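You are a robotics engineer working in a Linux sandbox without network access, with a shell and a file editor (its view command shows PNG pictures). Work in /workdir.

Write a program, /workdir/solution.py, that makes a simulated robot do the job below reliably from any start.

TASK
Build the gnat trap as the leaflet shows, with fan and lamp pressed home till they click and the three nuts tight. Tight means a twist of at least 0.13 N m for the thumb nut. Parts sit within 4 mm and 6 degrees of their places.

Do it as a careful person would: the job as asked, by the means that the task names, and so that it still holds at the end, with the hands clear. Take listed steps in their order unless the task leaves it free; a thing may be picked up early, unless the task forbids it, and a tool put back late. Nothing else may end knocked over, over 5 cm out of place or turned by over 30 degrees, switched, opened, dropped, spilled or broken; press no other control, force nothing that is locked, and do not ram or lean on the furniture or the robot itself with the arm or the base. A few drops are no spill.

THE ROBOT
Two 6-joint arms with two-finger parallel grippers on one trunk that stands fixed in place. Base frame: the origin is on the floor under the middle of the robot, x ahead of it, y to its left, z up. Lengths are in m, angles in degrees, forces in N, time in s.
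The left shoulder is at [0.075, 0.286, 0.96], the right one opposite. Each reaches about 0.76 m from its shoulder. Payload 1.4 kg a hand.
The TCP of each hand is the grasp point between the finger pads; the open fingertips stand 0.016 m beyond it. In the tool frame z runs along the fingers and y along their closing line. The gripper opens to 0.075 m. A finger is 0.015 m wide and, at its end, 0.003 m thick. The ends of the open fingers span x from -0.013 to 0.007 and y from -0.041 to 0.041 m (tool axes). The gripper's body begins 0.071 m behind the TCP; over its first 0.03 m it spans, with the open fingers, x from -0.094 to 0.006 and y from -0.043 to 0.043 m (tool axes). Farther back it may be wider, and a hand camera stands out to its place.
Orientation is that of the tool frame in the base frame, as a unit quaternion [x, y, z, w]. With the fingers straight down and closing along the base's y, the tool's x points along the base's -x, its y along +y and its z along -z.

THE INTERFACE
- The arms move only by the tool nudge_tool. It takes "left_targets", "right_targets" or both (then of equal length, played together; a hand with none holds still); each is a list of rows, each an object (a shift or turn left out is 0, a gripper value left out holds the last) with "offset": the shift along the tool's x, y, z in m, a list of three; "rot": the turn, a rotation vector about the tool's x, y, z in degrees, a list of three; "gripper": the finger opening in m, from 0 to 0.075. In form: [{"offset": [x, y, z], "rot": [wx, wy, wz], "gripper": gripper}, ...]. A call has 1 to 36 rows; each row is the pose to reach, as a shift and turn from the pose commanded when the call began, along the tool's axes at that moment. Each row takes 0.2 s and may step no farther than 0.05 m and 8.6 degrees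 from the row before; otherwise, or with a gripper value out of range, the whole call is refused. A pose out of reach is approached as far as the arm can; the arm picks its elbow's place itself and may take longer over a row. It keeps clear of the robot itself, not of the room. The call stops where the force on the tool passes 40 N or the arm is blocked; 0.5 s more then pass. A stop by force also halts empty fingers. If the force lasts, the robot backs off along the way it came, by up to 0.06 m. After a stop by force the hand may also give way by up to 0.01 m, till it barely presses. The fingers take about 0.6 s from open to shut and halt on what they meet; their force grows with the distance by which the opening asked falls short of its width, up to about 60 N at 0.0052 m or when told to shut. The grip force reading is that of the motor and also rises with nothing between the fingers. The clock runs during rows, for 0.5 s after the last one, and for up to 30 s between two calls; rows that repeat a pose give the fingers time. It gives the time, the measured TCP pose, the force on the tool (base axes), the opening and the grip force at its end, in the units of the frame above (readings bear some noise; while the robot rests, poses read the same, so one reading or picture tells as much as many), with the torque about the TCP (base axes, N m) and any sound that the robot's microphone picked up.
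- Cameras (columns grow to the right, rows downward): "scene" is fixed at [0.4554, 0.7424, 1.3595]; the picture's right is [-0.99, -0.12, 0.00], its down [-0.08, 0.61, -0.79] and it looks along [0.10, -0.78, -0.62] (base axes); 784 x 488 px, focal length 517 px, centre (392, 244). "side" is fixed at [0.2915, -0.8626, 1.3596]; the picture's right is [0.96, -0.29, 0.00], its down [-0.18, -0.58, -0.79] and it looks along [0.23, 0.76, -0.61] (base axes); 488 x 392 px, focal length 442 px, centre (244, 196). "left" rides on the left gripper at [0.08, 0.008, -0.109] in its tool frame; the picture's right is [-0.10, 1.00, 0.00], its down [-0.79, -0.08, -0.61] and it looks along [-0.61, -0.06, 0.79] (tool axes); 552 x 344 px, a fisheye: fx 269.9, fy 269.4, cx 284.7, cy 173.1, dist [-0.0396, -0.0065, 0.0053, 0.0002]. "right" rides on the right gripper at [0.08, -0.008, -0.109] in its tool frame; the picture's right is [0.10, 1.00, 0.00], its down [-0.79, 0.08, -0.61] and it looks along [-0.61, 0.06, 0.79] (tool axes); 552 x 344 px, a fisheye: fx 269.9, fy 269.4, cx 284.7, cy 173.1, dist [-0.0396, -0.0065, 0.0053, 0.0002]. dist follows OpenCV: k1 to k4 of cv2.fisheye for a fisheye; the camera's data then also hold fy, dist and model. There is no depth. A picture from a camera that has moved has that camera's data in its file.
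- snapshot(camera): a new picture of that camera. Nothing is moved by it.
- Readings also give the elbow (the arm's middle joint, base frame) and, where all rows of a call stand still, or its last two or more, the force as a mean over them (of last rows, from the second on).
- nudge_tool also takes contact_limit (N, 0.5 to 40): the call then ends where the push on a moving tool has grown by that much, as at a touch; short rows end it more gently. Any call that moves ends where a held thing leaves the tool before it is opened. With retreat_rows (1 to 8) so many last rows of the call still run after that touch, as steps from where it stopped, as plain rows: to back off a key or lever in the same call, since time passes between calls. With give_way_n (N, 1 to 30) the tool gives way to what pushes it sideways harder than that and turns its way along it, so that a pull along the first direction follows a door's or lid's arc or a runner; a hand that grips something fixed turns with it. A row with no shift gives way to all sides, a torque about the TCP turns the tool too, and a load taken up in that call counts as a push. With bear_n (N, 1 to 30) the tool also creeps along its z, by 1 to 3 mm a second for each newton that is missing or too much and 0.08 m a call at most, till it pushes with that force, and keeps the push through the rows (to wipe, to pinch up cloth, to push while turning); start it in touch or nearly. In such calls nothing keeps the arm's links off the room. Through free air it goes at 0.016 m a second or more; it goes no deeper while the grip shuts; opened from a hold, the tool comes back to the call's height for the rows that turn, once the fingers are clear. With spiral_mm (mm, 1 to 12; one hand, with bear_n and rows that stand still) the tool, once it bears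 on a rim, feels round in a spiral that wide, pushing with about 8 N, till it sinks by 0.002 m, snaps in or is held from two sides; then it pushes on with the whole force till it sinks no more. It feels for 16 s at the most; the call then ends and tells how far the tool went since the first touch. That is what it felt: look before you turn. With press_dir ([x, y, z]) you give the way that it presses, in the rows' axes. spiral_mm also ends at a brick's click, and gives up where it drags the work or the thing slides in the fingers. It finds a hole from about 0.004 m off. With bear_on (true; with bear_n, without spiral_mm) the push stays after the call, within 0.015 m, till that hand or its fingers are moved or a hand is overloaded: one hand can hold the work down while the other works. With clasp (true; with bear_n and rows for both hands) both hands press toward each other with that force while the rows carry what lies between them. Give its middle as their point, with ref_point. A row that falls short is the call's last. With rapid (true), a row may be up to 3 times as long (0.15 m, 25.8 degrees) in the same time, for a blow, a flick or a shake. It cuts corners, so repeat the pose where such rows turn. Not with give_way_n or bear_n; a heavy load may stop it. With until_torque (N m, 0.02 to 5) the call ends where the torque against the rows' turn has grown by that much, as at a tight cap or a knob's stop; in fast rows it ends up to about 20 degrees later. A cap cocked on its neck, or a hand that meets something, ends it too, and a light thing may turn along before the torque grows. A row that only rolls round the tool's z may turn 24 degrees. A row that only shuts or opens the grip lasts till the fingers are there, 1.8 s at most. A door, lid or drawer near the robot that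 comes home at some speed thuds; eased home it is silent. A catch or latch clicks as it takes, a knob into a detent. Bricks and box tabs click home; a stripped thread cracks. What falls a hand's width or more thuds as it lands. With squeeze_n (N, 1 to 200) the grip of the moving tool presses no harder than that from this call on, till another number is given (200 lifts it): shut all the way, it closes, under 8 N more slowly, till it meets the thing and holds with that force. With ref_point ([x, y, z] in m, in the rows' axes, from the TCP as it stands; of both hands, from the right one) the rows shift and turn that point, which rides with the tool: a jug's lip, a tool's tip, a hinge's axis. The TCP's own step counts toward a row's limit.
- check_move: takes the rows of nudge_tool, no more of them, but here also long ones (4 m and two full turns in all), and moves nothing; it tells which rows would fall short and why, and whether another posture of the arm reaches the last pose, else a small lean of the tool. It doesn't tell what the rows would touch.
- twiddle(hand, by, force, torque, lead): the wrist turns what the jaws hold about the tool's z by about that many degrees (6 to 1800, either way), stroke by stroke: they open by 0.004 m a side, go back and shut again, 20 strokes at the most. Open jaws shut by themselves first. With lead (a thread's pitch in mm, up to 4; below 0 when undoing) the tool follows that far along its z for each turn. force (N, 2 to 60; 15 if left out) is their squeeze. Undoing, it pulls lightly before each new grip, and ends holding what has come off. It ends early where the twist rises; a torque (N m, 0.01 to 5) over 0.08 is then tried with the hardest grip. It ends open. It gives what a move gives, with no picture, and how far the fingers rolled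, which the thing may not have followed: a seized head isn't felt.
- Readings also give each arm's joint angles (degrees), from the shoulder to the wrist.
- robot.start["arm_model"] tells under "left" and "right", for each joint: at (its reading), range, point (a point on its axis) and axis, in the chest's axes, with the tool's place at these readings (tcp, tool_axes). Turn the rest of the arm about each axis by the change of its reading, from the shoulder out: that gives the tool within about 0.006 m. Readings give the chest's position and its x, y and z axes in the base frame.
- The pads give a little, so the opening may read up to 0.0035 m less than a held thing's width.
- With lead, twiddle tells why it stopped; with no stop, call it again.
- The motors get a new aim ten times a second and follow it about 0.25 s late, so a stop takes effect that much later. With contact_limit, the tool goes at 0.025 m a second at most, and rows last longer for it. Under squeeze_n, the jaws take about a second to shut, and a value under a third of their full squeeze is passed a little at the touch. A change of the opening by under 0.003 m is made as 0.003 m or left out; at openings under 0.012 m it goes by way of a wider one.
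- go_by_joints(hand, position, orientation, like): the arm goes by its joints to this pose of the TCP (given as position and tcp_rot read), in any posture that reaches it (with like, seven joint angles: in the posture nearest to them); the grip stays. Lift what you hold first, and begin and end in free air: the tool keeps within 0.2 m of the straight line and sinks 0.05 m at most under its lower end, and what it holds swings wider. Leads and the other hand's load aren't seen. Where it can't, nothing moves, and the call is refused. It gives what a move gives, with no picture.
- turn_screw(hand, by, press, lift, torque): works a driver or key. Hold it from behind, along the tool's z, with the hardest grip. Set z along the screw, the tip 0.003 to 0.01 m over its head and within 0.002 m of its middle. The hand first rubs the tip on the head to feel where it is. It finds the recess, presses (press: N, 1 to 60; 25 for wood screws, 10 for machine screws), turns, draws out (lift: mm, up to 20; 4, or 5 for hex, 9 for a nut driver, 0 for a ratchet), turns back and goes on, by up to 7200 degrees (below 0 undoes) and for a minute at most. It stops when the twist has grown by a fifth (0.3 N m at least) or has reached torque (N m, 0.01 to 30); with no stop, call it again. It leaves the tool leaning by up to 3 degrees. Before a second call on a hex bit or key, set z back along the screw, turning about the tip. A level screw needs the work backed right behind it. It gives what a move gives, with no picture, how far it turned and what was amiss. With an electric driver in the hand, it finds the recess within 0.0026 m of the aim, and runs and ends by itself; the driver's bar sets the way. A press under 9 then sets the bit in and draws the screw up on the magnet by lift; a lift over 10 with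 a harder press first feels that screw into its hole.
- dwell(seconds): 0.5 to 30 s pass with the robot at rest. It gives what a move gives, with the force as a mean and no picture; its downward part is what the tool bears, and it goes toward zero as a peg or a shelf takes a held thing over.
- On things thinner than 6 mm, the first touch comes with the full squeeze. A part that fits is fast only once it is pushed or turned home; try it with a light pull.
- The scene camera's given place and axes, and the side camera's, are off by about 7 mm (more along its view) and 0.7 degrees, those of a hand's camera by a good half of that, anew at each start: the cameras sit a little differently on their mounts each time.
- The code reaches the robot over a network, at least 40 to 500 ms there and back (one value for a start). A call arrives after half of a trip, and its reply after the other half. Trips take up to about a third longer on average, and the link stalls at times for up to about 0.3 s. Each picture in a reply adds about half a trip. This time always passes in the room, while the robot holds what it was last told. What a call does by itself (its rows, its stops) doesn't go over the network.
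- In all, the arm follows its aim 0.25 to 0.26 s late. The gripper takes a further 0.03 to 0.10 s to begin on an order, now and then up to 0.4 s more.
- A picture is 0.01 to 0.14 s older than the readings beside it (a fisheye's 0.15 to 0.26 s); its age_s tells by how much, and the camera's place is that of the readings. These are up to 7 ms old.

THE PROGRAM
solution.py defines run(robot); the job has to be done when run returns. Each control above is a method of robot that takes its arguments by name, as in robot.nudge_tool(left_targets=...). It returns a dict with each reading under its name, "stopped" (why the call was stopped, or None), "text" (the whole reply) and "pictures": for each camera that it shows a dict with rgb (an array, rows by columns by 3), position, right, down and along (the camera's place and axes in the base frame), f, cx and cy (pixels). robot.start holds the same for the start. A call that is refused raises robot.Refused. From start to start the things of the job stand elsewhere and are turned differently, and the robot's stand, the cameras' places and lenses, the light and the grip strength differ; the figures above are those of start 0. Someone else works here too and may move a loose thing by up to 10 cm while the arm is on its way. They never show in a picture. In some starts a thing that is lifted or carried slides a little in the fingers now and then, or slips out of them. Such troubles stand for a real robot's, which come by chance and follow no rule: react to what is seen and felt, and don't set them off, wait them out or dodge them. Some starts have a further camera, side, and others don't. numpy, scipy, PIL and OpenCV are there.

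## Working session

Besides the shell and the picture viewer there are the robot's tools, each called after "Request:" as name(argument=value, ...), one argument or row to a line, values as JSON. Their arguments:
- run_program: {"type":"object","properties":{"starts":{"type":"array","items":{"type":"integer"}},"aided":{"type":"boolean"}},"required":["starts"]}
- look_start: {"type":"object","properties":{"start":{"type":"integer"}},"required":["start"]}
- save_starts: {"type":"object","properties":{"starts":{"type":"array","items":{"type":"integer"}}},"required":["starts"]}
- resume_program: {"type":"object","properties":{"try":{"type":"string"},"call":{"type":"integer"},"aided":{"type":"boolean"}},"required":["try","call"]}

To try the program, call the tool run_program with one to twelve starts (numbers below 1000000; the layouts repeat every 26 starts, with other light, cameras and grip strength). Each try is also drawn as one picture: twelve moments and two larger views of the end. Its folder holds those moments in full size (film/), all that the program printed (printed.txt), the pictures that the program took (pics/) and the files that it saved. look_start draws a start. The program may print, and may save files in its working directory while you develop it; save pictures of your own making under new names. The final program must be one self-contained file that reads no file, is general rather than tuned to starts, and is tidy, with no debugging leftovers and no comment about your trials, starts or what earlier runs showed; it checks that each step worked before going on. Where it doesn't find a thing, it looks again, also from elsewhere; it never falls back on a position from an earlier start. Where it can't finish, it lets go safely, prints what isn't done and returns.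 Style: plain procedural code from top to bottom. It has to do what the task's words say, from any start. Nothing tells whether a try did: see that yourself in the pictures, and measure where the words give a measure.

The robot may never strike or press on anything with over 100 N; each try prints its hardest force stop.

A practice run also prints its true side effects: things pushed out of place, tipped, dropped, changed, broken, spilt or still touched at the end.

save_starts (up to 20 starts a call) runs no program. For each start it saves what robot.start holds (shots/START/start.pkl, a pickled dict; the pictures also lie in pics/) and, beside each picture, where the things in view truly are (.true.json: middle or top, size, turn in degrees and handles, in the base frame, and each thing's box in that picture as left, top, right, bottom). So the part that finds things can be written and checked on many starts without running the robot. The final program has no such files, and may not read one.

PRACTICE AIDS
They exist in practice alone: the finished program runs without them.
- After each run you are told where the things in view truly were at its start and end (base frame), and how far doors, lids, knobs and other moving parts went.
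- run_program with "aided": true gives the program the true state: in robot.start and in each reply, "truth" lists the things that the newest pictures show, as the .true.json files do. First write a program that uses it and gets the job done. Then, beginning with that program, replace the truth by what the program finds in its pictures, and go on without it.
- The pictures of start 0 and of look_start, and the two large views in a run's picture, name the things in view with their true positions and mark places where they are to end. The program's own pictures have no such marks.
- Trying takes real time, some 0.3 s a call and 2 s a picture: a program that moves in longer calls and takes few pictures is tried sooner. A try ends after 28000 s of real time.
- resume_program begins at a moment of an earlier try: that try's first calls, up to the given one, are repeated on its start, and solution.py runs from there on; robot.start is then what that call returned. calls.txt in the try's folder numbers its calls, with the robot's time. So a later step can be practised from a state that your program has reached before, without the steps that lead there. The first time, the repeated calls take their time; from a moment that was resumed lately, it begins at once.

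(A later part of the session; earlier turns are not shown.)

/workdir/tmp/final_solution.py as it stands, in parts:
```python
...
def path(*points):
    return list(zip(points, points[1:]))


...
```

Request:
run_program(
  starts=[68,69,71,72,73,74,83,84,85,86,88,89],
  aided=false,
)

```text
start 68: the program ran to its end; ended at 2385 s after 1001 calls; force stops 1, the hardest at 40 N; side effects: none; picture: runs/047_start68/film.png
truly, at the start (base frame, m): gnat trap base middle [0.57, -0.061, 0.807], turned -91.0 degrees; catch cup middle [0.456, 0.209, 0.74], turned -172.0 degrees; scent lure middle [0.601, 0.225, 0.732], turned 7.0 degrees; fan duct middle [0.659, 0.119, 0.737], turned -8.0 degrees; lamp grid middle [0.76, 0.332, 0.732], turned 179.0 degrees; rain roof middle [0.632, -0.267, 0.736], turned -105.0 degrees; short spacer middle [0.554, -0.441, 0.742], turned -69.0 degrees; long spacer middle [0.48, -0.221, 0.774], turned -91.0 degrees; short spacer middle [0.615, -0.445, 0.742], turned 70.0 degrees; long spacer middle [0.48, -0.271, 0.774], turned -91.0 degrees; short spacer middle [0.396, -0.111, 0.742], turned 45.0 degrees; long spacer middle [0.479, -0.321, 0.774], turned -91.0 degrees; fan rotor middle [0.455, 0.112, 0.73], turned -81.0 degrees; violet lamp middle [0.4, 0.031, 0.731], turned -140.0 degrees; thumb nut middle [0.42, -0.155, 0.726], turned -13.0 degrees; thumb nut middle [0.554, -0.514, 0.726], turned -5.0 degrees
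truly, at the end (base frame, m): gnat trap base middle [0.558, -0.064, 0.807], turned -94.0 degrees; catch cup middle [0.559, -0.063, 0.764], turned 151.0 degrees; scent lure middle [0.56, -0.063, 0.76], turned 6.0 degrees; fan duct middle [0.552, -0.049, 0.805], turned 26.0 degrees; lamp grid middle [0.559, -0.063, 0.828], turned 176.0 degrees; rain roof middle [0.559, -0.063, 0.898], turned -93.0 degrees; short spacer middle [0.523, -0.117, 0.766], turned -39.0 degrees; long spacer middle [0.523, -0.116, 0.838], turned -80.0 degrees; short spacer middle [0.53, -0.006, 0.766], turned 112.0 degrees; long spacer middle [0.53, -0.006, 0.838], turned -60.0 degrees; short spacer middle [0.622, -0.068, 0.766], turned 14.0 degrees; long spacer middle [0.623, -0.067, 0.838], turned -71.0 degrees; fan rotor middle [0.56, -0.065, 0.809], turned -91.0 degrees; violet lamp middle [0.559, -0.063, 0.849], turned 170.0 degrees; thumb nut middle [0.53, -0.006, 0.893], turned -66.0 degrees; thumb nut middle [0.622, -0.068, 0.893], turned 27.0 degrees
Nut 1 is tight: it took a twist of 0.47 N m.
Nut 2 is tight: it took a twist of 0.59 N m.
Nut 3 is tight: it took a twist of 0.31 N m.
The gnat trap is built.

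start 69: the program ran to its end; ended at 2294 s after 1046 calls; force stops 0; side effects: none; picture: runs/047_start69/film.png
truly, at the start (base frame, m): gnat trap base middle [0.535, -0.008, 0.807], turned -89.0 degrees; catch cup middle [0.434, 0.143, 0.74], turned 106.0 degrees; scent lure middle [0.402, 0.251, 0.732], turned 174.0 degrees; fan duct middle [0.62, 0.193, 0.737], turned -138.0 degrees; lamp grid middle [0.576, 0.373, 0.732], turned -135.0 degrees; rain roof middle [0.653, -0.231, 0.736], turned 109.0 degrees; short spacer middle [0.432, -0.366, 0.727], turned 169.0 degrees; long spacer middle [0.464, -0.207, 0.774], turned -79.0 degrees; short spacer middle [0.523, -0.419, 0.742], turned -127.0 degrees; long spacer middle [0.474, -0.256, 0.774], turned -79.0 degrees; short spacer middle [0.35, -0.397, 0.742], turned 171.0 degrees; long spacer middle [0.484, -0.305, 0.774], turned -79.0 degrees; fan rotor middle [0.429, 0.336, 0.73], turned -60.0 degrees; violet lamp middle [0.374, -0.118, 0.731], turned -176.0 degrees; thumb nut middle [0.417, -0.406, 0.726], turned 144.0 degrees; thumb nut middle [0.461, -0.391, 0.726], turned 174.0 degrees
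truly, at the end (base frame, m): gnat trap base middle [0.527, -0.011, 0.807], turned -98.0 degrees; catch cup middle [0.526, -0.011, 0.764], turned 66.0 degrees; scent lure middle [0.526, -0.01, 0.76], turned 169.0 degrees; fan duct middle [0.517, -0.023, 0.805], turned 141.0 degrees; lamp grid middle [0.526, -0.009, 0.828], turned -167.0 degrees; rain roof middle [0.527, -0.011, 0.898], turned 141.0 degrees; short spacer middle [0.487, -0.062, 0.766], turned 66.0 degrees; long spacer middle [0.487, -0.061, 0.838], turned -71.0 degrees; short spacer middle [0.591, -0.021, 0.766], turned -135.0 degrees; long spacer middle [0.503, 0.049, 0.838], turned -47.0 degrees; short spacer middle [0.503, 0.048, 0.766], turned -113.0 degrees; long spacer middle [0.59, -0.02, 0.838], turned -50.0 degrees; fan rotor middle [0.527, -0.012, 0.809], turned -111.0 degrees; violet lamp middle [0.526, -0.009, 0.849], turned -165.0 degrees; thumb nut middle [0.591, -0.021, 0.893], turned 107.0 degrees; thumb nut middle [0.488, -0.061, 0.893], turned 95.0 degrees
Nut 1 is tight: it took a twist of 0.34 N m.
Nut 2 is tight: it took a twist of 0.32 N m.
Trouble with a nut: the nut is not where it was.
Nut 3 is tight: it took a twist of 0.45 N m.
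The gnat trap is built.

start 71: the program ran to its end; ended at 2118 s after 980 calls; force stops 0; side effects: none; picture: runs/047_start71/film.png
truly, at the start (base frame, m): gnat trap base middle [0.49, -0.06, 0.807], turned -90.0 degrees; catch cup middle [0.364, 0.135, 0.74], turned 25.0 degrees; scent lure middle [0.27, 0.012, 0.732], turned 149.0 degrees; fan duct middle [0.576, 0.112, 0.737], turned -85.0 degrees; lamp grid middle [0.566, 0.394, 0.732], turned 171.0 degrees; rain roof middle [0.545, -0.275, 0.736], turned -110.0 degrees; short spacer middle [0.28, -0.193, 0.727], turned 33.0 degrees; long spacer middle [0.372, -0.243, 0.774], turned -94.0 degrees; short spacer middle [0.379, -0.134, 0.742], turned -3.0 degrees; long spacer middle [0.369, -0.293, 0.774], turned -94.0 degrees; short spacer middle [0.43, -0.42, 0.742], turned -101.0 degrees; long spacer middle [0.365, -0.342, 0.774], turned -94.0 degrees; fan rotor middle [0.445, 0.268, 0.73], turned -61.0 degrees; violet lamp middle [0.312, -0.107, 0.731], turned -122.0 degrees; thumb nut middle [0.543, -0.523, 0.726], turned 110.0 degrees; thumb nut middle [0.472, -0.453, 0.726], turned -164.0 degrees
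truly, at the end (base frame, m): gnat trap base middle [0.477, -0.152, 0.807], turned -157.0 degrees; catch cup middle [0.478, -0.152, 0.764], turned -73.0 degrees; scent lure middle [0.478, -0.151, 0.76], turned 20.0 degrees; fan duct middle [0.483, -0.167, 0.805], turned -157.0 degrees; lamp grid middle [0.477, -0.152, 0.828], turned 48.0 degrees; rain roof middle [0.492, -0.157, 0.907], turned -144.0 degrees; short spacer middle [0.414, -0.144, 0.766], turned -19.0 degrees; long spacer middle [0.515, -0.101, 0.838], turned -113.0 degrees; short spacer middle [0.503, -0.211, 0.766], turned -90.0 degrees; long spacer middle [0.502, -0.21, 0.838], turned -131.0 degrees; short spacer middle [0.515, -0.101, 0.766], turned -114.0 degrees; long spacer middle [0.414, -0.146, 0.838], turned -126.0 degrees; fan rotor middle [0.476, -0.153, 0.809], turned -168.0 degrees; violet lamp middle [0.477, -0.152, 0.849], turned 133.0 degrees; thumb nut middle [0.543, -0.523, 0.726], turned 110.0 degrees; thumb nut middle [0.43, -0.238, 0.726], turned -149.0 degrees
Trouble with a short spacer: the short does not go in.
Trouble with the fan: the rotor is not where it was.
Trouble with a nut: the base is not where it was.
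Trouble with a nut: the hand met something on its way.
Trouble with a nut: the hand met something on its way.
Trouble with a nut: the base is not in sight.
Trouble with a nut: the base is not in sight.
Trouble with a nut: the base is not in sight.
Not done: a nut, a nut, a nut

start 72: the program ran to its end; ended at 2489 s after 989 calls; force stops 0; side effects: none; picture: runs/047_start72/film.png
truly, at the start (base frame, m): gnat trap base middle [0.543, -0.168, 0.807], turned -90.0 degrees; catch cup middle [0.432, -0.004, 0.74], turned 122.0 degrees; scent lure middle [0.459, 0.111, 0.732], turned -62.0 degrees; fan duct middle [0.658, 0.028, 0.737], turned 138.0 degrees; lamp grid middle [0.598, 0.232, 0.732], turned -117.0 degrees; rain roof middle [0.644, -0.407, 0.736], turned 127.0 degrees; short spacer middle [0.332, -0.333, 0.742], turned 172.0 degrees; long spacer middle [0.466, -0.32, 0.774], turned -100.0 degrees; short spacer middle [0.404, -0.554, 0.742], turned 111.0 degrees; long spacer middle [0.457, -0.37, 0.774], turned -100.0 degrees; short spacer middle [0.322, -0.265, 0.742], turned -151.0 degrees; long spacer middle [0.449, -0.419, 0.774], turned -100.0 degrees; fan rotor middle [0.432, 0.192, 0.73], turned 33.0 degrees; violet lamp middle [0.417, -0.232, 0.731], turned -72.0 degrees; thumb nut middle [0.412, -0.626, 0.726], turned -150.0 degrees; thumb nut middle [0.355, -0.536, 0.726], turned -17.0 degrees
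truly, at the end (base frame, m): gnat trap base middle [0.531, -0.163, 0.807], turned -89.0 degrees; catch cup middle [0.531, -0.164, 0.764], turned 105.0 degrees; scent lure middle [0.53, -0.164, 0.76], turned -112.0 degrees; fan duct middle [0.523, -0.178, 0.805], turned 151.0 degrees; lamp grid middle [0.529, -0.163, 0.828], turned 177.0 degrees; rain roof middle [0.532, -0.163, 0.898], turned 151.0 degrees; short spacer middle [0.498, -0.109, 0.766], turned -150.0 degrees; long spacer middle [0.595, -0.162, 0.838], turned -86.0 degrees; short spacer middle [0.595, -0.162, 0.766], turned 158.0 degrees; long spacer middle [0.498, -0.108, 0.838], turned -74.0 degrees; short spacer middle [0.5, -0.22, 0.766], turned 177.0 degrees; long spacer middle [0.5, -0.219, 0.838], turned -72.0 degrees; fan rotor middle [0.532, -0.163, 0.809], turned 2.0 degrees; violet lamp middle [0.529, -0.163, 0.849], turned 174.0 degrees; thumb nut middle [0.5, -0.219, 0.893], turned -134.0 degrees; thumb nut middle [0.595, -0.162, 0.893], turned -16.0 degrees
Nut 1 is tight: it took a twist of 0.40 N m.
Nut 2 is tight: it took a twist of 0.41 N m.
Nut 3 is tight: it took a twist of 0.67 N m.
The gnat trap is built.

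start 73: the program ran to its end; ended at 2550 s after 1076 calls; force stops 1, the hardest at 40 N; side effects: none; picture: runs/047_start73/film.png
truly, at the start (base frame, m): gnat trap base middle [0.497, -0.057, 0.807], turned -93.0 degrees; catch cup middle [0.372, 0.132, 0.74], turned -71.0 degrees; scent lure middle [0.401, 0.275, 0.732], turned -155.0 degrees; fan duct middle [0.579, 0.184, 0.737], turned -14.0 degrees; lamp grid middle [0.591, 0.376, 0.732], turned -99.0 degrees; rain roof middle [0.566, -0.287, 0.736], turned -91.0 degrees; short spacer middle [0.497, -0.511, 0.742], turned 116.0 degrees; long spacer middle [0.365, -0.194, 0.774], turned -86.0 degrees; short spacer middle [0.334, -0.369, 0.742], turned -149.0 degrees; long spacer middle [0.369, -0.244, 0.774], turned -86.0 degrees; short spacer middle [0.434, -0.276, 0.742], turned -69.0 degrees; long spacer middle [0.373, -0.294, 0.774], turned -86.0 degrees; fan rotor middle [0.309, 0.258, 0.73], turned -166.0 degrees; violet lamp middle [0.33, -0.096, 0.731], turned -139.0 degrees; thumb nut middle [0.358, -0.447, 0.726], turned 48.0 degrees; thumb nut middle [0.525, -0.471, 0.726], turned -3.0 degrees
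truly, at the end (base frame, m): gnat trap base middle [0.488, -0.053, 0.807], turned -102.0 degrees; catch cup middle [0.488, -0.053, 0.764], turned -98.0 degrees; scent lure middle [0.487, -0.053, 0.76], turned 150.0 degrees; fan duct middle [0.504, -0.056, 0.805], turned -102.0 degrees; lamp grid middle [0.489, -0.053, 0.828], turned -135.0 degrees; rain roof middle [0.488, -0.053, 0.898], turned -102.0 degrees; short spacer middle [0.55, -0.066, 0.766], turned 154.0 degrees; long spacer middle [0.445, -0.102, 0.838], turned -94.0 degrees; short spacer middle [0.445, -0.101, 0.766], turned 139.0 degrees; long spacer middle [0.467, 0.008, 0.838], turned -71.0 degrees; short spacer middle [0.468, 0.008, 0.766], turned 66.0 degrees; long spacer middle [0.55, -0.066, 0.838], turned -62.0 degrees; fan rotor middle [0.488, -0.054, 0.809], turned -118.0 degrees; violet lamp middle [0.489, -0.053, 0.849], turned 155.0 degrees; thumb nut middle [0.445, -0.101, 0.893], turned -45.0 degrees; thumb nut middle [0.55, -0.066, 0.893], turned -12.0 degrees
Trouble with the lamp: no free way for the hand.
Nut 1 is tight: it took a twist of 0.42 N m.
Nut 2 is tight: it took a twist of 0.52 N m.
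Nut 3 is tight: it took a twist of 0.73 N m.
The gnat trap is built.

start 74: the program ran to its end; ended at 2756 s after 1017 calls; force stops 0; side effects: none; picture: runs/047_start74/film.png
truly, at the start (base frame, m): gnat trap base middle [0.502, -0.102, 0.807], turned -94.0 degrees; catch cup middle [0.349, 0.077, 0.74], turned 89.0 degrees; scent lure middle [0.427, 0.132, 0.732], turned -148.0 degrees; fan duct middle [0.553, 0.119, 0.737], turned -62.0 degrees; lamp grid middle [0.618, 0.302, 0.732], turned 152.0 degrees; rain roof middle [0.624, -0.34, 0.736], turned 0.0 degrees; short spacer middle [0.659, -0.079, 0.742], turned 63.0 degrees; long spacer middle [0.417, -0.324, 0.774], turned -94.0 degrees; short spacer middle [0.29, -0.147, 0.742], turned 65.0 degrees; long spacer middle [0.413, -0.374, 0.774], turned -94.0 degrees; short spacer middle [0.415, -0.488, 0.742], turned -147.0 degrees; long spacer middle [0.409, -0.424, 0.774], turned -94.0 degrees; fan rotor middle [0.455, 0.297, 0.73], turned 75.0 degrees; violet lamp middle [0.298, -0.003, 0.731], turned 105.0 degrees; thumb nut middle [0.287, -0.351, 0.726], turned -45.0 degrees; thumb nut middle [0.478, -0.497, 0.726], turned -90.0 degrees
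truly, at the end (base frame, m): gnat trap base middle [0.528, -0.128, 0.807], turned -96.0 degrees; catch cup middle [0.529, -0.129, 0.764], turned 67.0 degrees; scent lure middle [0.529, -0.129, 0.76], turned 156.0 degrees; fan duct middle [0.542, -0.13, 0.842], turned -96.0 degrees; lamp grid middle [0.618, 0.302, 0.732], turned 152.0 degrees; rain roof middle [0.624, -0.34, 0.736], turned 0.0 degrees; short spacer middle [0.491, -0.18, 0.766], turned 17.0 degrees; long spacer middle [0.592, -0.135, 0.788], turned -96.0 degrees; short spacer middle [0.503, -0.07, 0.766], turned 84.0 degrees; long spacer middle [0.413, -0.374, 0.774], turned -95.0 degrees; short spacer middle [0.415, -0.488, 0.742], turned -147.0 degrees; long spacer middle [0.409, -0.424, 0.774], turned -95.0 degrees; fan rotor middle [0.524, -0.127, 0.845], turned 76.0 degrees; violet lamp middle [0.298, -0.003, 0.731], turned 105.0 degrees; thumb nut middle [0.287, -0.351, 0.726], turned -45.0 degrees; thumb nut middle [0.478, -0.497, 0.726], turned -90.0 degrees
Trouble with the duct: the duct does not go in.
Trouble with the duct: the grip does not suit the place.
Trouble with the fan: the base is not where it was.
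Trouble with the fan: the base is not in sight.
Trouble with the fan: the base is not in sight.
Trouble with the fan: the base is not in sight.
Trouble with the fan: the base is not in sight.
Trouble with the fan: the base is not in sight.
Not done: the fan, the fan's click, the grid, the lamp, the lamp's click, a long spacer, a long spacer, a long spacer, the roof, a nut, a nut, a nut

start 83: the program ran to its end; ended at 2385 s after 999 calls; force stops 0; side effects: none; picture: runs/047_start83/film.png
truly, at the start (base frame, m): gnat trap base middle [0.567, 0.05, 0.807], turned -88.0 degrees; catch cup middle [0.497, 0.216, 0.74], turned -26.0 degrees; scent lure middle [0.571, 0.335, 0.732], turned 37.0 degrees; fan duct middle [0.642, 0.233, 0.737], turned 91.0 degrees; lamp grid middle [0.572, 0.429, 0.732], turned 79.0 degrees; rain roof middle [0.613, -0.143, 0.736], turned 179.0 degrees; short spacer middle [0.597, -0.366, 0.742], turned 110.0 degrees; long spacer middle [0.478, -0.122, 0.774], turned -93.0 degrees; short spacer middle [0.448, -0.321, 0.742], turned 122.0 degrees; long spacer middle [0.475, -0.172, 0.774], turned -93.0 degrees; short spacer middle [0.354, -0.072, 0.742], turned -156.0 degrees; long spacer middle [0.473, -0.222, 0.774], turned -93.0 degrees; fan rotor middle [0.431, 0.409, 0.73], turned -89.0 degrees; violet lamp middle [0.348, 0.156, 0.731], turned -166.0 degrees; thumb nut middle [0.433, -0.036, 0.726], turned -156.0 degrees; thumb nut middle [0.353, -0.265, 0.726], turned 49.0 degrees
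truly, at the end (base frame, m): gnat trap base middle [0.562, 0.048, 0.807], turned -90.0 degrees; catch cup middle [0.562, 0.047, 0.764], turned -61.0 degrees; scent lure middle [0.562, 0.047, 0.76], turned 39.0 degrees; fan duct middle [0.554, 0.062, 0.805], turned 30.0 degrees; lamp grid middle [0.563, 0.047, 0.828], turned 35.0 degrees; rain roof middle [0.561, 0.049, 0.898], turned 150.0 degrees; short spacer middle [0.53, -0.008, 0.766], turned 144.0 degrees; long spacer middle [0.626, 0.048, 0.838], turned -74.0 degrees; short spacer middle [0.529, 0.104, 0.766], turned 165.0 degrees; long spacer middle [0.529, 0.104, 0.838], turned -72.0 degrees; short spacer middle [0.625, 0.048, 0.766], turned -114.0 degrees; long spacer middle [0.53, -0.007, 0.838], turned -73.0 degrees; fan rotor middle [0.562, 0.047, 0.809], turned -132.0 degrees; violet lamp middle [0.563, 0.047, 0.849], turned 173.0 degrees; thumb nut middle [0.53, 0.104, 0.893], turned -172.0 degrees; thumb nut middle [0.626, 0.049, 0.893], turned 69.0 degrees
Trouble with the duct: the duct is not where it was.
Trouble with a nut: a part slipped out of the fingers.
Nut 1 is tight: it took a twist of 0.52 N m.
Nut 2 is tight: it took a twist of 0.55 N m.
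Nut 3 is tight: it took a twist of 0.52 N m.
The gnat trap is built.

start 84: the program ran to its end; ended at 2474 s after 1023 calls; force stops 0; side effects: none; picture: runs/047_start84/film.png
truly, at the start (base frame, m): gnat trap base middle [0.522, -0.168, 0.807], turned -169.0 degrees; catch cup middle [0.35, 0.009, 0.74], turned 1.0 degrees; scent lure middle [0.347, -0.07, 0.732], turned -178.0 degrees; fan duct middle [0.525, 0.066, 0.737], turned -168.0 degrees; lamp grid middle [0.63, 0.227, 0.732], turned 102.0 degrees; rain roof middle [0.547, -0.408, 0.736], turned -85.0 degrees; short spacer middle [0.349, -0.604, 0.742], turned -72.0 degrees; long spacer middle [0.405, -0.333, 0.774], turned -93.0 degrees; short spacer middle [0.326, -0.246, 0.742], turned 130.0 degrees; long spacer middle [0.402, -0.383, 0.774], turned -93.0 degrees; short spacer middle [0.329, -0.2, 0.742], turned 158.0 degrees; long spacer middle [0.399, -0.433, 0.774], turned -93.0 degrees; fan rotor middle [0.356, 0.142, 0.73], turned -111.0 degrees; violet lamp middle [0.271, 0.145, 0.731], turned -128.0 degrees; thumb nut middle [0.528, -0.598, 0.726], turned -77.0 degrees; thumb nut middle [0.537, -0.548, 0.726], turned 177.0 degrees
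truly, at the end (base frame, m): gnat trap base middle [0.519, -0.173, 0.807], turned -165.0 degrees; catch cup middle [0.519, -0.172, 0.764], turned -52.0 degrees; scent lure middle [0.52, -0.172, 0.76], turned -169.0 degrees; fan duct middle [0.523, -0.189, 0.805], turned -164.0 degrees; lamp grid middle [0.518, -0.173, 0.828], turned 27.0 degrees; rain roof middle [0.518, -0.173, 0.898], turned -45.0 degrees; short spacer middle [0.536, -0.234, 0.766], turned -12.0 degrees; long spacer middle [0.564, -0.127, 0.838], turned -71.0 degrees; short spacer middle [0.457, -0.156, 0.766], turned 171.0 degrees; long spacer middle [0.536, -0.234, 0.838], turned -69.0 degrees; short spacer middle [0.564, -0.127, 0.766], turned -180.0 degrees; long spacer middle [0.457, -0.156, 0.838], turned -55.0 degrees; fan rotor middle [0.518, -0.174, 0.809], turned -161.0 degrees; violet lamp middle [0.518, -0.173, 0.849], turned 122.0 degrees; thumb nut middle [0.564, -0.127, 0.893], turned -94.0 degrees; thumb nut middle [0.536, -0.234, 0.893], turned -172.0 degrees
Trouble with a nut: the grip does not suit the place.
Nut 1 is tight: it took a twist of 0.47 N m.
Nut 2 is tight: it took a twist of 0.55 N m.
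Nut 3 is tight: it took a twist of 0.48 N m.
The gnat trap is built.

start 85: the program ran to its end; ended at 2963 s after 1103 calls; force stops 0; side effects: none; picture: runs/047_start85/film.png
truly, at the start (base frame, m): gnat trap base middle [0.492, -0.059, 0.807], turned -90.0 degrees; catch cup middle [0.378, 0.103, 0.74], turned -78.0 degrees; scent lure middle [0.342, -0.108, 0.732], turned -46.0 degrees; fan duct middle [0.544, 0.183, 0.737], turned 81.0 degrees; lamp grid middle [0.466, 0.364, 0.732], turned -67.0 degrees; rain roof middle [0.644, -0.338, 0.736], turned 152.0 degrees; short spacer middle [0.501, -0.226, 0.742], turned -168.0 degrees; long spacer middle [0.428, -0.218, 0.774], turned -113.0 degrees; short spacer middle [0.412, -0.379, 0.742], turned 101.0 degrees; long spacer middle [0.409, -0.264, 0.774], turned -113.0 degrees; short spacer middle [0.498, -0.484, 0.742], turned 47.0 degrees; long spacer middle [0.39, -0.311, 0.774], turned -113.0 degrees; fan rotor middle [0.346, 0.209, 0.73], turned -19.0 degrees; violet lamp middle [0.298, -0.038, 0.731], turned 143.0 degrees; thumb nut middle [0.46, -0.386, 0.726], turned 137.0 degrees; thumb nut middle [0.618, -0.063, 0.726], turned -121.0 degrees
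truly, at the end (base frame, m): gnat trap base middle [0.48, -0.058, 0.807], turned -96.0 degrees; catch cup middle [0.48, -0.058, 0.764], turned -104.0 degrees; scent lure middle [0.479, -0.059, 0.76], turned -2.0 degrees; fan duct middle [0.473, -0.044, 0.805], turned 24.0 degrees; lamp grid middle [0.48, -0.058, 0.828], turned -109.0 degrees; rain roof middle [0.481, -0.057, 0.898], turned 145.0 degrees; short spacer middle [0.443, -0.11, 0.766], turned -93.0 degrees; long spacer middle [0.442, -0.11, 0.838], turned -100.0 degrees; short spacer middle [0.543, -0.064, 0.766], turned 105.0 degrees; long spacer middle [0.453, 0.0, 0.838], turned -81.0 degrees; short spacer middle [0.453, -0.001, 0.766], turned 110.0 degrees; long spacer middle [0.544, -0.064, 0.838], turned -96.0 degrees; fan rotor middle [0.481, -0.059, 0.809], turned -35.0 degrees; violet lamp middle [0.48, -0.058, 0.849], turned -81.0 degrees; thumb nut middle [0.453, 0.0, 0.893], turned 125.0 degrees; thumb nut middle [0.443, -0.11, 0.893], turned 158.0 degrees
Nut 1 is tight: it took a twist of 0.50 N m.
Nut 2 is tight: it took a twist of 0.34 N m.
Trouble with a nut: a part slipped out of the fingers.
Nut 3 is tight: it took a twist of 0.61 N m.
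The gnat trap is built.

start 86: the program ran to its end; ended at 1456 s after 526 calls; force stops 0; side effects: none; picture: runs/047_start86/film.png
truly, at the start (base frame, m): gnat trap base middle [0.5, -0.157, 0.807], turned -88.0 degrees; catch cup middle [0.452, 0.019, 0.74], turned -74.0 degrees; scent lure middle [0.467, 0.144, 0.732], turned -120.0 degrees; fan duct middle [0.65, 0.038, 0.737], turned -72.0 degrees; lamp grid middle [0.531, 0.277, 0.732], turned 107.0 degrees; rain roof middle [0.545, -0.364, 0.736], turned 176.0 degrees; short spacer middle [0.318, -0.226, 0.742], turned 79.0 degrees; long spacer middle [0.399, -0.313, 0.774], turned -90.0 degrees; short spacer middle [0.356, -0.212, 0.742], turned 77.0 degrees; long spacer middle [0.399, -0.363, 0.774], turned -90.0 degrees; short spacer middle [0.414, -0.546, 0.742], turned -117.0 degrees; long spacer middle [0.399, -0.413, 0.774], turned -90.0 degrees; fan rotor middle [0.396, 0.227, 0.73], turned 115.0 degrees; violet lamp middle [0.305, 0.075, 0.731], turned -136.0 degrees; thumb nut middle [0.539, -0.615, 0.726], turned -170.0 degrees; thumb nut middle [0.466, -0.542, 0.726], turned -76.0 degrees
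truly, at the end (base frame, m): gnat trap base middle [0.5, -0.157, 0.807], turned -88.0 degrees; catch cup middle [0.355, -0.244, 0.74], turned 12.0 degrees; scent lure middle [0.377, -0.251, 0.732], turned 88.0 degrees; fan duct middle [0.65, 0.038, 0.737], turned -72.0 degrees; lamp grid middle [0.531, 0.277, 0.732], turned 107.0 degrees; rain roof middle [0.545, -0.364, 0.736], turned 176.0 degrees; short spacer middle [0.306, -0.225, 0.742], turned 76.0 degrees; long spacer middle [0.399, -0.313, 0.774], turned -90.0 degrees; short spacer middle [0.285, -0.16, 0.727], turned 58.0 degrees; long spacer middle [0.399, -0.363, 0.774], turned -90.0 degrees; short spacer middle [0.414, -0.546, 0.742], turned -117.0 degrees; long spacer middle [0.399, -0.413, 0.774], turned -90.0 degrees; fan rotor middle [0.396, 0.227, 0.73], turned 115.0 degrees; violet lamp middle [0.305, 0.075, 0.731], turned -136.0 degrees; thumb nut middle [0.539, -0.615, 0.726], turned -170.0 degrees; thumb nut middle [0.466, -0.542, 0.726], turned -76.0 degrees
Trouble with the lure: a part slipped out of the fingers.
Trouble with the lure: no lure is in sight.
Trouble with the lure: no lure is in sight.
Trouble with the lure: no lure is in sight.
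Trouble with the lure: no lure is in sight.
Trouble with the lure: no lure is in sight.
Not done: the lure, a short spacer, a short spacer, a short spacer, the duct, the fan, the fan's click, the grid, the lamp, the lamp's click, a long spacer, a long spacer, a long spacer, the roof, a nut, a nut, a nut

start 88: the program ran to its end; ended at 2394 s after 1019 calls; force stops 0; side effects: none; picture: runs/047_start88/film.png
truly, at the start (base frame, m): gnat trap base middle [0.588, 0.008, 0.807], turned 178.0 degrees; catch cup middle [0.36, 0.039, 0.74], turned 121.0 degrees; scent lure middle [0.552, 0.142, 0.732], turned 67.0 degrees; fan duct middle [0.5, 0.343, 0.737], turned -172.0 degrees; lamp grid middle [0.33, 0.239, 0.732], turned 95.0 degrees; rain roof middle [0.528, -0.332, 0.736], turned -106.0 degrees; short spacer middle [0.491, -0.177, 0.742], turned -93.0 degrees; long spacer middle [0.372, -0.224, 0.774], turned -95.0 degrees; short spacer middle [0.521, -0.11, 0.742], turned 163.0 degrees; long spacer middle [0.368, -0.273, 0.774], turned -95.0 degrees; short spacer middle [0.448, -0.511, 0.742], turned -2.0 degrees; long spacer middle [0.364, -0.323, 0.774], turned -95.0 degrees; fan rotor middle [0.445, 0.21, 0.73], turned 171.0 degrees; violet lamp middle [0.3, -0.105, 0.731], turned 141.0 degrees; thumb nut middle [0.613, -0.497, 0.726], turned 65.0 degrees; thumb nut middle [0.524, -0.525, 0.726], turned 9.0 degrees
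truly, at the end (base frame, m): gnat trap base middle [0.581, 0.011, 0.807], turned 167.0 degrees; catch cup middle [0.581, 0.012, 0.764], turned 137.0 degrees; scent lure middle [0.581, 0.012, 0.76], turned -10.0 degrees; fan duct middle [0.577, -0.004, 0.805], turned 167.0 degrees; lamp grid middle [0.581, 0.013, 0.828], turned 32.0 degrees; rain roof middle [0.58, 0.011, 0.898], turned -73.0 degrees; short spacer middle [0.567, -0.051, 0.766], turned -72.0 degrees; long spacer middle [0.642, 0.03, 0.838], turned -61.0 degrees; short spacer middle [0.642, 0.031, 0.766], turned 170.0 degrees; long spacer middle [0.566, -0.051, 0.838], turned -82.0 degrees; short spacer middle [0.534, 0.054, 0.766], turned 54.0 degrees; long spacer middle [0.533, 0.055, 0.838], turned -67.0 degrees; fan rotor middle [0.58, 0.012, 0.809], turned 153.0 degrees; violet lamp middle [0.581, 0.013, 0.849], turned 68.0 degrees; thumb nut middle [0.642, 0.03, 0.893], turned -62.0 degrees; thumb nut middle [0.534, 0.055, 0.893], turned 20.0 degrees
Nut 1 is tight: it took a twist of 0.30 N m.
Nut 2 is tight: it took a twist of 0.36 N m.
Nut 3 is tight: it took a twist of 0.46 N m.
The gnat trap is built.

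start 89: the program ran to its end; ended at 2976 s after 1105 calls; force stops 0; side effects: none; picture: runs/047_start89/film.png
truly, at the start (base frame, m): gnat trap base middle [0.579, -0.06, 0.807], turned -83.0 degrees; catch cup middle [0.475, 0.157, 0.74], turned 90.0 degrees; scent lure middle [0.394, 0.131, 0.732], turned 4.0 degrees; fan duct middle [0.654, 0.141, 0.737], turned 148.0 degrees; lamp grid middle [0.788, 0.389, 0.732], turned 96.0 degrees; rain roof middle [0.698, -0.285, 0.736], turned 154.0 degrees; short spacer middle [0.415, -0.418, 0.742], turned 19.0 degrees; long spacer middle [0.466, -0.223, 0.774], turned -90.0 degrees; short spacer middle [0.538, -0.319, 0.742], turned 153.0 degrees; long spacer middle [0.466, -0.273, 0.774], turned -90.0 degrees; short spacer middle [0.482, -0.505, 0.742], turned 58.0 degrees; long spacer middle [0.466, -0.323, 0.774], turned -90.0 degrees; fan rotor middle [0.471, 0.298, 0.73], turned -101.0 degrees; violet lamp middle [0.441, 0.047, 0.731], turned -137.0 degrees; thumb nut middle [0.435, -0.13, 0.726], turned -69.0 degrees; thumb nut middle [0.734, -0.075, 0.726], turned 85.0 degrees
truly, at the end (base frame, m): gnat trap base middle [0.568, -0.064, 0.807], turned -90.0 degrees; catch cup middle [0.568, -0.065, 0.764], turned 65.0 degrees; scent lure middle [0.569, -0.066, 0.76], turned -45.0 degrees; fan duct middle [0.56, -0.078, 0.805], turned 150.0 degrees; lamp grid middle [0.567, -0.064, 0.828], turned 84.0 degrees; rain roof middle [0.567, -0.063, 0.898], turned 150.0 degrees; short spacer middle [0.535, -0.009, 0.766], turned 64.0 degrees; long spacer middle [0.536, -0.12, 0.838], turned -96.0 degrees; short spacer middle [0.536, -0.12, 0.766], turned 110.0 degrees;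 long spacer middle [0.632, -0.064, 0.838], turned -74.0 degrees; short spacer middle [0.631, -0.064, 0.766], turned 95.0 degrees; long spacer middle [0.536, -0.009, 0.838], turned -67.0 degrees; fan rotor middle [0.568, -0.065, 0.809], turned -92.0 degrees; violet lamp middle [0.567, -0.064, 0.849], turned -157.0 degrees; thumb nut middle [0.632, -0.064, 0.893], turned -180.0 degrees; thumb nut middle [0.536, -0.12, 0.893], turned -4.0 degrees
Nut 1 is tight: it took a twist of 0.35 N m.
Nut 2 is tight: it took a twist of 0.40 N m.
Nut 3 is tight: it took a twist of 0.44 N m.
The gnat trap is built.
```

```bash
cd /workdir; ls runs/047_start86 runs/047_start86/pics | head -20; cat tmp/hooks.py
```

```text
runs/047_start86:
calls.txt
film
film.png
pics
printed.txt
solution.py

runs/047_start86/pics:
000_left.json
000_left.png
000_right.json
000_right.png
000_scene.json
000_scene.png
000_side.json
000_side.png
006_left.json
006_left.png
008_left.json
# ---- development hooks
import pickle,base64,zlib,time as _time,traceback
np.set_printoptions(precision=1,suppress=True,linewidth=200)
DEV={'n':0,'over':[],'pics':{},'t0':_time.time(),'fits':[]}
def note(*a):
    with open('log.txt','a') as f: print('%4d'%DEV['n'],*[round(float(x),2) if isinstance(x,(float,np.floating)) else x for x in a],file=f)
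class Spy:
    def __init__(s,r): s.r=r;s.start=r.start;s.Refused=r.Refused
    def __getattr__(s,k):
        def call(**a):
            if DEV['n']>=globals().get('MAXCALL',1e9): raise ValueError('test over')
            r=getattr(s.r,k)(**a);DEV['n']+=1
            if k!='snapshot':
                h='left' if 'left_targets' in a else 'right'
                extra={x:y for x,y in a.items() if 'targets' not in x}
                words=[l for l in r['text'].split('\n') if not l.startswith(('left_','right_','time','chest','left joints','right joints','stops so far','hardest press'))]
                DEV.setdefault('moves',[]).append((DEV['n'],h,AIM[h],a,{x:y for x,y in r.items() if x.startswith(h+'_')}))
                note('  .',h[0],len(a.get(h+'_targets',[])),'t%.0f'%r['time'],'z%.1f'%(r[h+'_position'][2]*1000-720),'F',np.array(r[h+'_wrist_force']),'T%.2f'%r[h+'_torque'][2],'gap%.1f/%.0f'%(r[h+'_finger_gap']*1000,r[h+'_finger_force']),*extra.values(),' '.join(words)[:300])
            elif 'pictures' in r:
                DEV.setdefault('truth',{})[DEV['n']]=r.get('truth')
                DEV['pics'][DEV['n']]=cv2.imencode('.jpg',r['pictures'][a['camera']]['rgb'][...,::-1],[1,95])[1]
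            return r
        return call
_fit=fit
def fit(solid,pose,spread,views,others):
    r=_fit(solid,pose,spread,views,others);DEV['fits']=DEV['fits'][-3:]+[(r,spread,others)];return r
_measure=measure
def held_note(views,name,before,outcomes):
    best=max(outcomes,key=lambda o:o[0])
    note('  held',name.replace(' ',''),'SLID' if best[2] else '',unscrew(inv(PADS)@THINGS[name]['pose']@inv(before[1][name]['pose'])@PADS),*best[4],'| still',*outcomes[0][4])
    for view in views:
        others=in_front(view,name)
        DEV['over'].append((view['n'],view['hand'],name,visible_edges(view,solid_of(name),place_of(name),others)[0].astype(np.float16),view['pose'],place_of(name),place_of(view['hand']),gap_of(view['hand']),place_of(THINGS[name]['on'])@before[1][name]['pose'],None))
_picture=picture
def picture(*a):
    v=_picture(*a);v['n']=DEV['n'];return v
def dev_look(hand): ROBOT['robot'].snapshot(camera=hand)
def measure(view,name):
    if THINGS[name]['on'] in SIDE: return _measure(view,name)
    DEV['fits']=[];before=place_of(name);r=_measure(view,name)
    view['pose']=true_camera(view['hand'],JOINTS[view['hand']],BELIEF['errors'][ARM[view['hand']]]);out=[]
    for (M,b,sup,n),sp,others in DEV['fits']:
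        u=np.linalg.solve(np.eye(6)+M@sp,b);out+=['%.2f'%sup,n,sp@u,'chi %.0f'%(u@sp@u)]
    note('  see',view['hand'][0]+str(view['n']),name.replace(' ',''),r,*out)
    DEV['over'].append((view['n'],view['hand'],name,visible_edges(view,whole(name),place_of(name),others)[0].astype(np.float16),view['pose'],place_of(name),place_of(view['hand']),gap_of(view['hand']),before,DEV['fits'][0][1]))
    return r
_calibrate=calibrate
def calibrate(views):
    r=_calibrate(views);pickle.dump(([{k:v for k,v in w.items() if k not in('rgb','free','slopes','own')} for w in views],r),open(f"cal{DEV['n']}.pkl",'wb'));return r
def checkpoint(k):
    note('== step',k,STEPS[k][0],'real %.0f cpu %.0f'%(_time.time()-DEV['t0'],_time.process_time()))
    pickle.dump((k,DEV['n'],BELIEF,THINGS,JOINTS,{a:b for a,b in NOW.items() if a not in('pictures','truth')},AIM,{'CLICKS':CLICKS,'TURNED':TURNED},GROUND),open(f'state{k}_{DEV["n"]}.pkl','wb'))
    return k>=LAST
def restore():
    if not STATE: return 0,False
    k,DEV['n'],*ds,ground=min((pickle.loads(zlib.decompress(base64.b64decode(s))) for s in STATE),key=lambda s:sum(norm(np.subtract(s[5][h+'_position'],NOW[h+'_position'])) for h in SIDE)+abs(s[5]['time']-NOW['time'])/1e4)
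    note('restored',k,ds[3]['time'],NOW['time'])
    for d,e in zip((BELIEF,THINGS,JOINTS,NOW,AIM),ds): d.update(e)
    CLICKS.extend(ds[5].get('CLICKS',[]));TURNED[:]=ds[5].get('TURNED',[0,0,0])
    GROUND.extend(ground)
    return k,True
_run=run
def run(robot):
    try: _run(Spy(robot))
    except Exception: note(traceback.format_exc()[-1200:]);print(traceback.format_exc()[-200:])
    note('== end real %.0f cpu %.0f'%(_time.time()-DEV['t0'],_time.process_time()))
    pickle.dump((DEV['over'],DEV['pics']),open('over.pkl','wb'));pickle.dump(DEV.get('moves'),open('moves.pkl','wb'));pickle.dump(DEV.get('truth'),open('truth.pkl','wb'))
```

View /workdir/runs/047_start86/film.png

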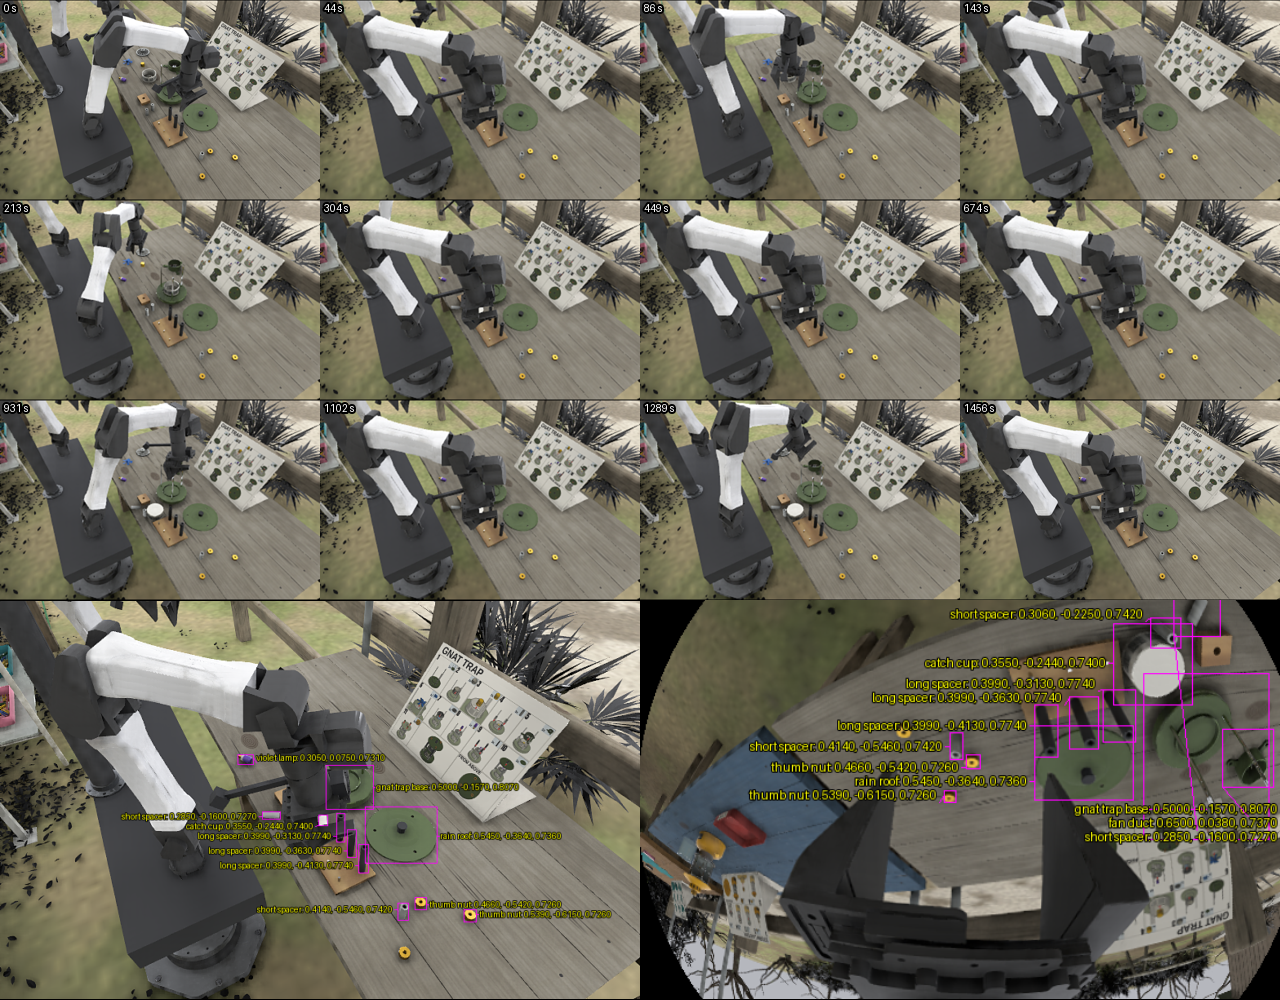

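```bash
cd /workdir; cat > tmp/sheet.py <<'EOF'
import sys,glob,cv2,numpy as np,os
run,a,b=sys.argv[1],int(sys.argv[2]),int(sys.argv[3]);cols=int(sys.argv[4]) if len(sys.argv)>4 else 4;step=int(sys.argv[5]) if len(sys.argv)>5 else 1
T={int(l.split()[0]):l.split()[1] for l in open(f'/workdir/runs/{run}/calls.txt') if l.split()[0].isdigit()}
fs=sorted((int(os.path.basename(f).split('_')[0]),f) for f in glob.glob(f'/workdir/runs/{run}/pics/*.png'))
fs=[(n,f) for n,f in fs if a<=n<=b][::step]
w=1600//cols;h=w*344//552;ims=[]
for n,f in fs:
    im=cv2.resize(cv2.imread(f),(w,h),interpolation=cv2.INTER_AREA);t=f'{os.path.basename(f)[:-4]} {T.get(n,"")}'
    cv2.putText(im,t,(3,14),0,.5,(0,0,0),3);cv2.putText(im,t,(3,14),0,.5,(0,255,255),1);ims.append(im)
ims+=[np.zeros((h,w,3),np.uint8)]*(-len(ims)%cols)
cv2.imwrite('/workdir/tmp/a.png',np.vstack([np.hstack(ims[i:i+cols]) for i in range(0,len(ims),cols)]));print(len(fs))
EOF
sed -n 1,3p runs/047_start86/calls.txt; awk '$1>=44 && $1<=125 {printf "%s:%s%s ", $1,$2,substr($4,1,1)}' runs/047_start86/calls.txt; ls runs/047_start86/pics/*.png | sed 's/.*\///;s/.png//' | sort -n | sed -n 20,60p | tr '\n' ' '; python3 tmp/sheet.py 047_start86 48 130 4
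```

```text
1 5.4 s nudge_tool
2 8.2 s nudge_tool
3 10.4 s nudge_tool
44:135.3n 45:135.6s 46:138.3n 47:138.6s 48:140.0n 49:142.1n 50:143.3n 51:143.6s 52:146.7n 53:153.8n 54:154.1s 55:156.8n 56:160.8n 57:161.1s 58:162.6n 59:166.6n 60:166.9s 61:167.4s 62:171.2n 63:171.5s 64:171.9s 65:175.3n 66:175.6s 67:176.1s 68:179.4n 69:181.2n 70:182.6n 71:186.7n 72:186.9s 73:187.4s 74:189.1n 75:197.0n 76:201.3n 77:206.7n 78:213.2n 79:213.6s 80:215.8n 81:216.1s 82:218.8n 83:219.0s 84:220.4n 85:222.4n 86:223.6n 87:223.9s 88:227.0n 89:231.7n 90:232.0s 91:234.9n 92:241.1n 93:241.3s 94:242.9n 95:245.5n 96:245.8s 97:246.2s 98:249.7n 99:250.0s 100:250.5s 101:253.8n 102:254.1s 103:254.5s 104:257.4n 105:259.2n 106:260.6n 107:264.1n 108:264.4s 109:264.9s 110:271.1n 111:271.4s 112:274.7n 113:275.9n 114:282.0n 115:283.2n 116:286.3n 117:287.9n 118:289.9n 119:292.1n 120:292.4s 121:296.1n 122:296.4s 123:300.2n 124:300.5s 125:303.7n 046_right 048_right 051_right 057_left 060_left 062_left 067_left 071_left 074_right 078_right 079_left 082_right 083_left 085_right 086_left 092_right 093_left 101_right 103_right 105_right 109_right 113_right 117_left 120_left 121_right 123_left 124_right 127_left 128_right 133_left 134_right 137_right 147_left 149_left 151_left 154_left 156_left 158_left 160_left 163_left 165_left 28
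```

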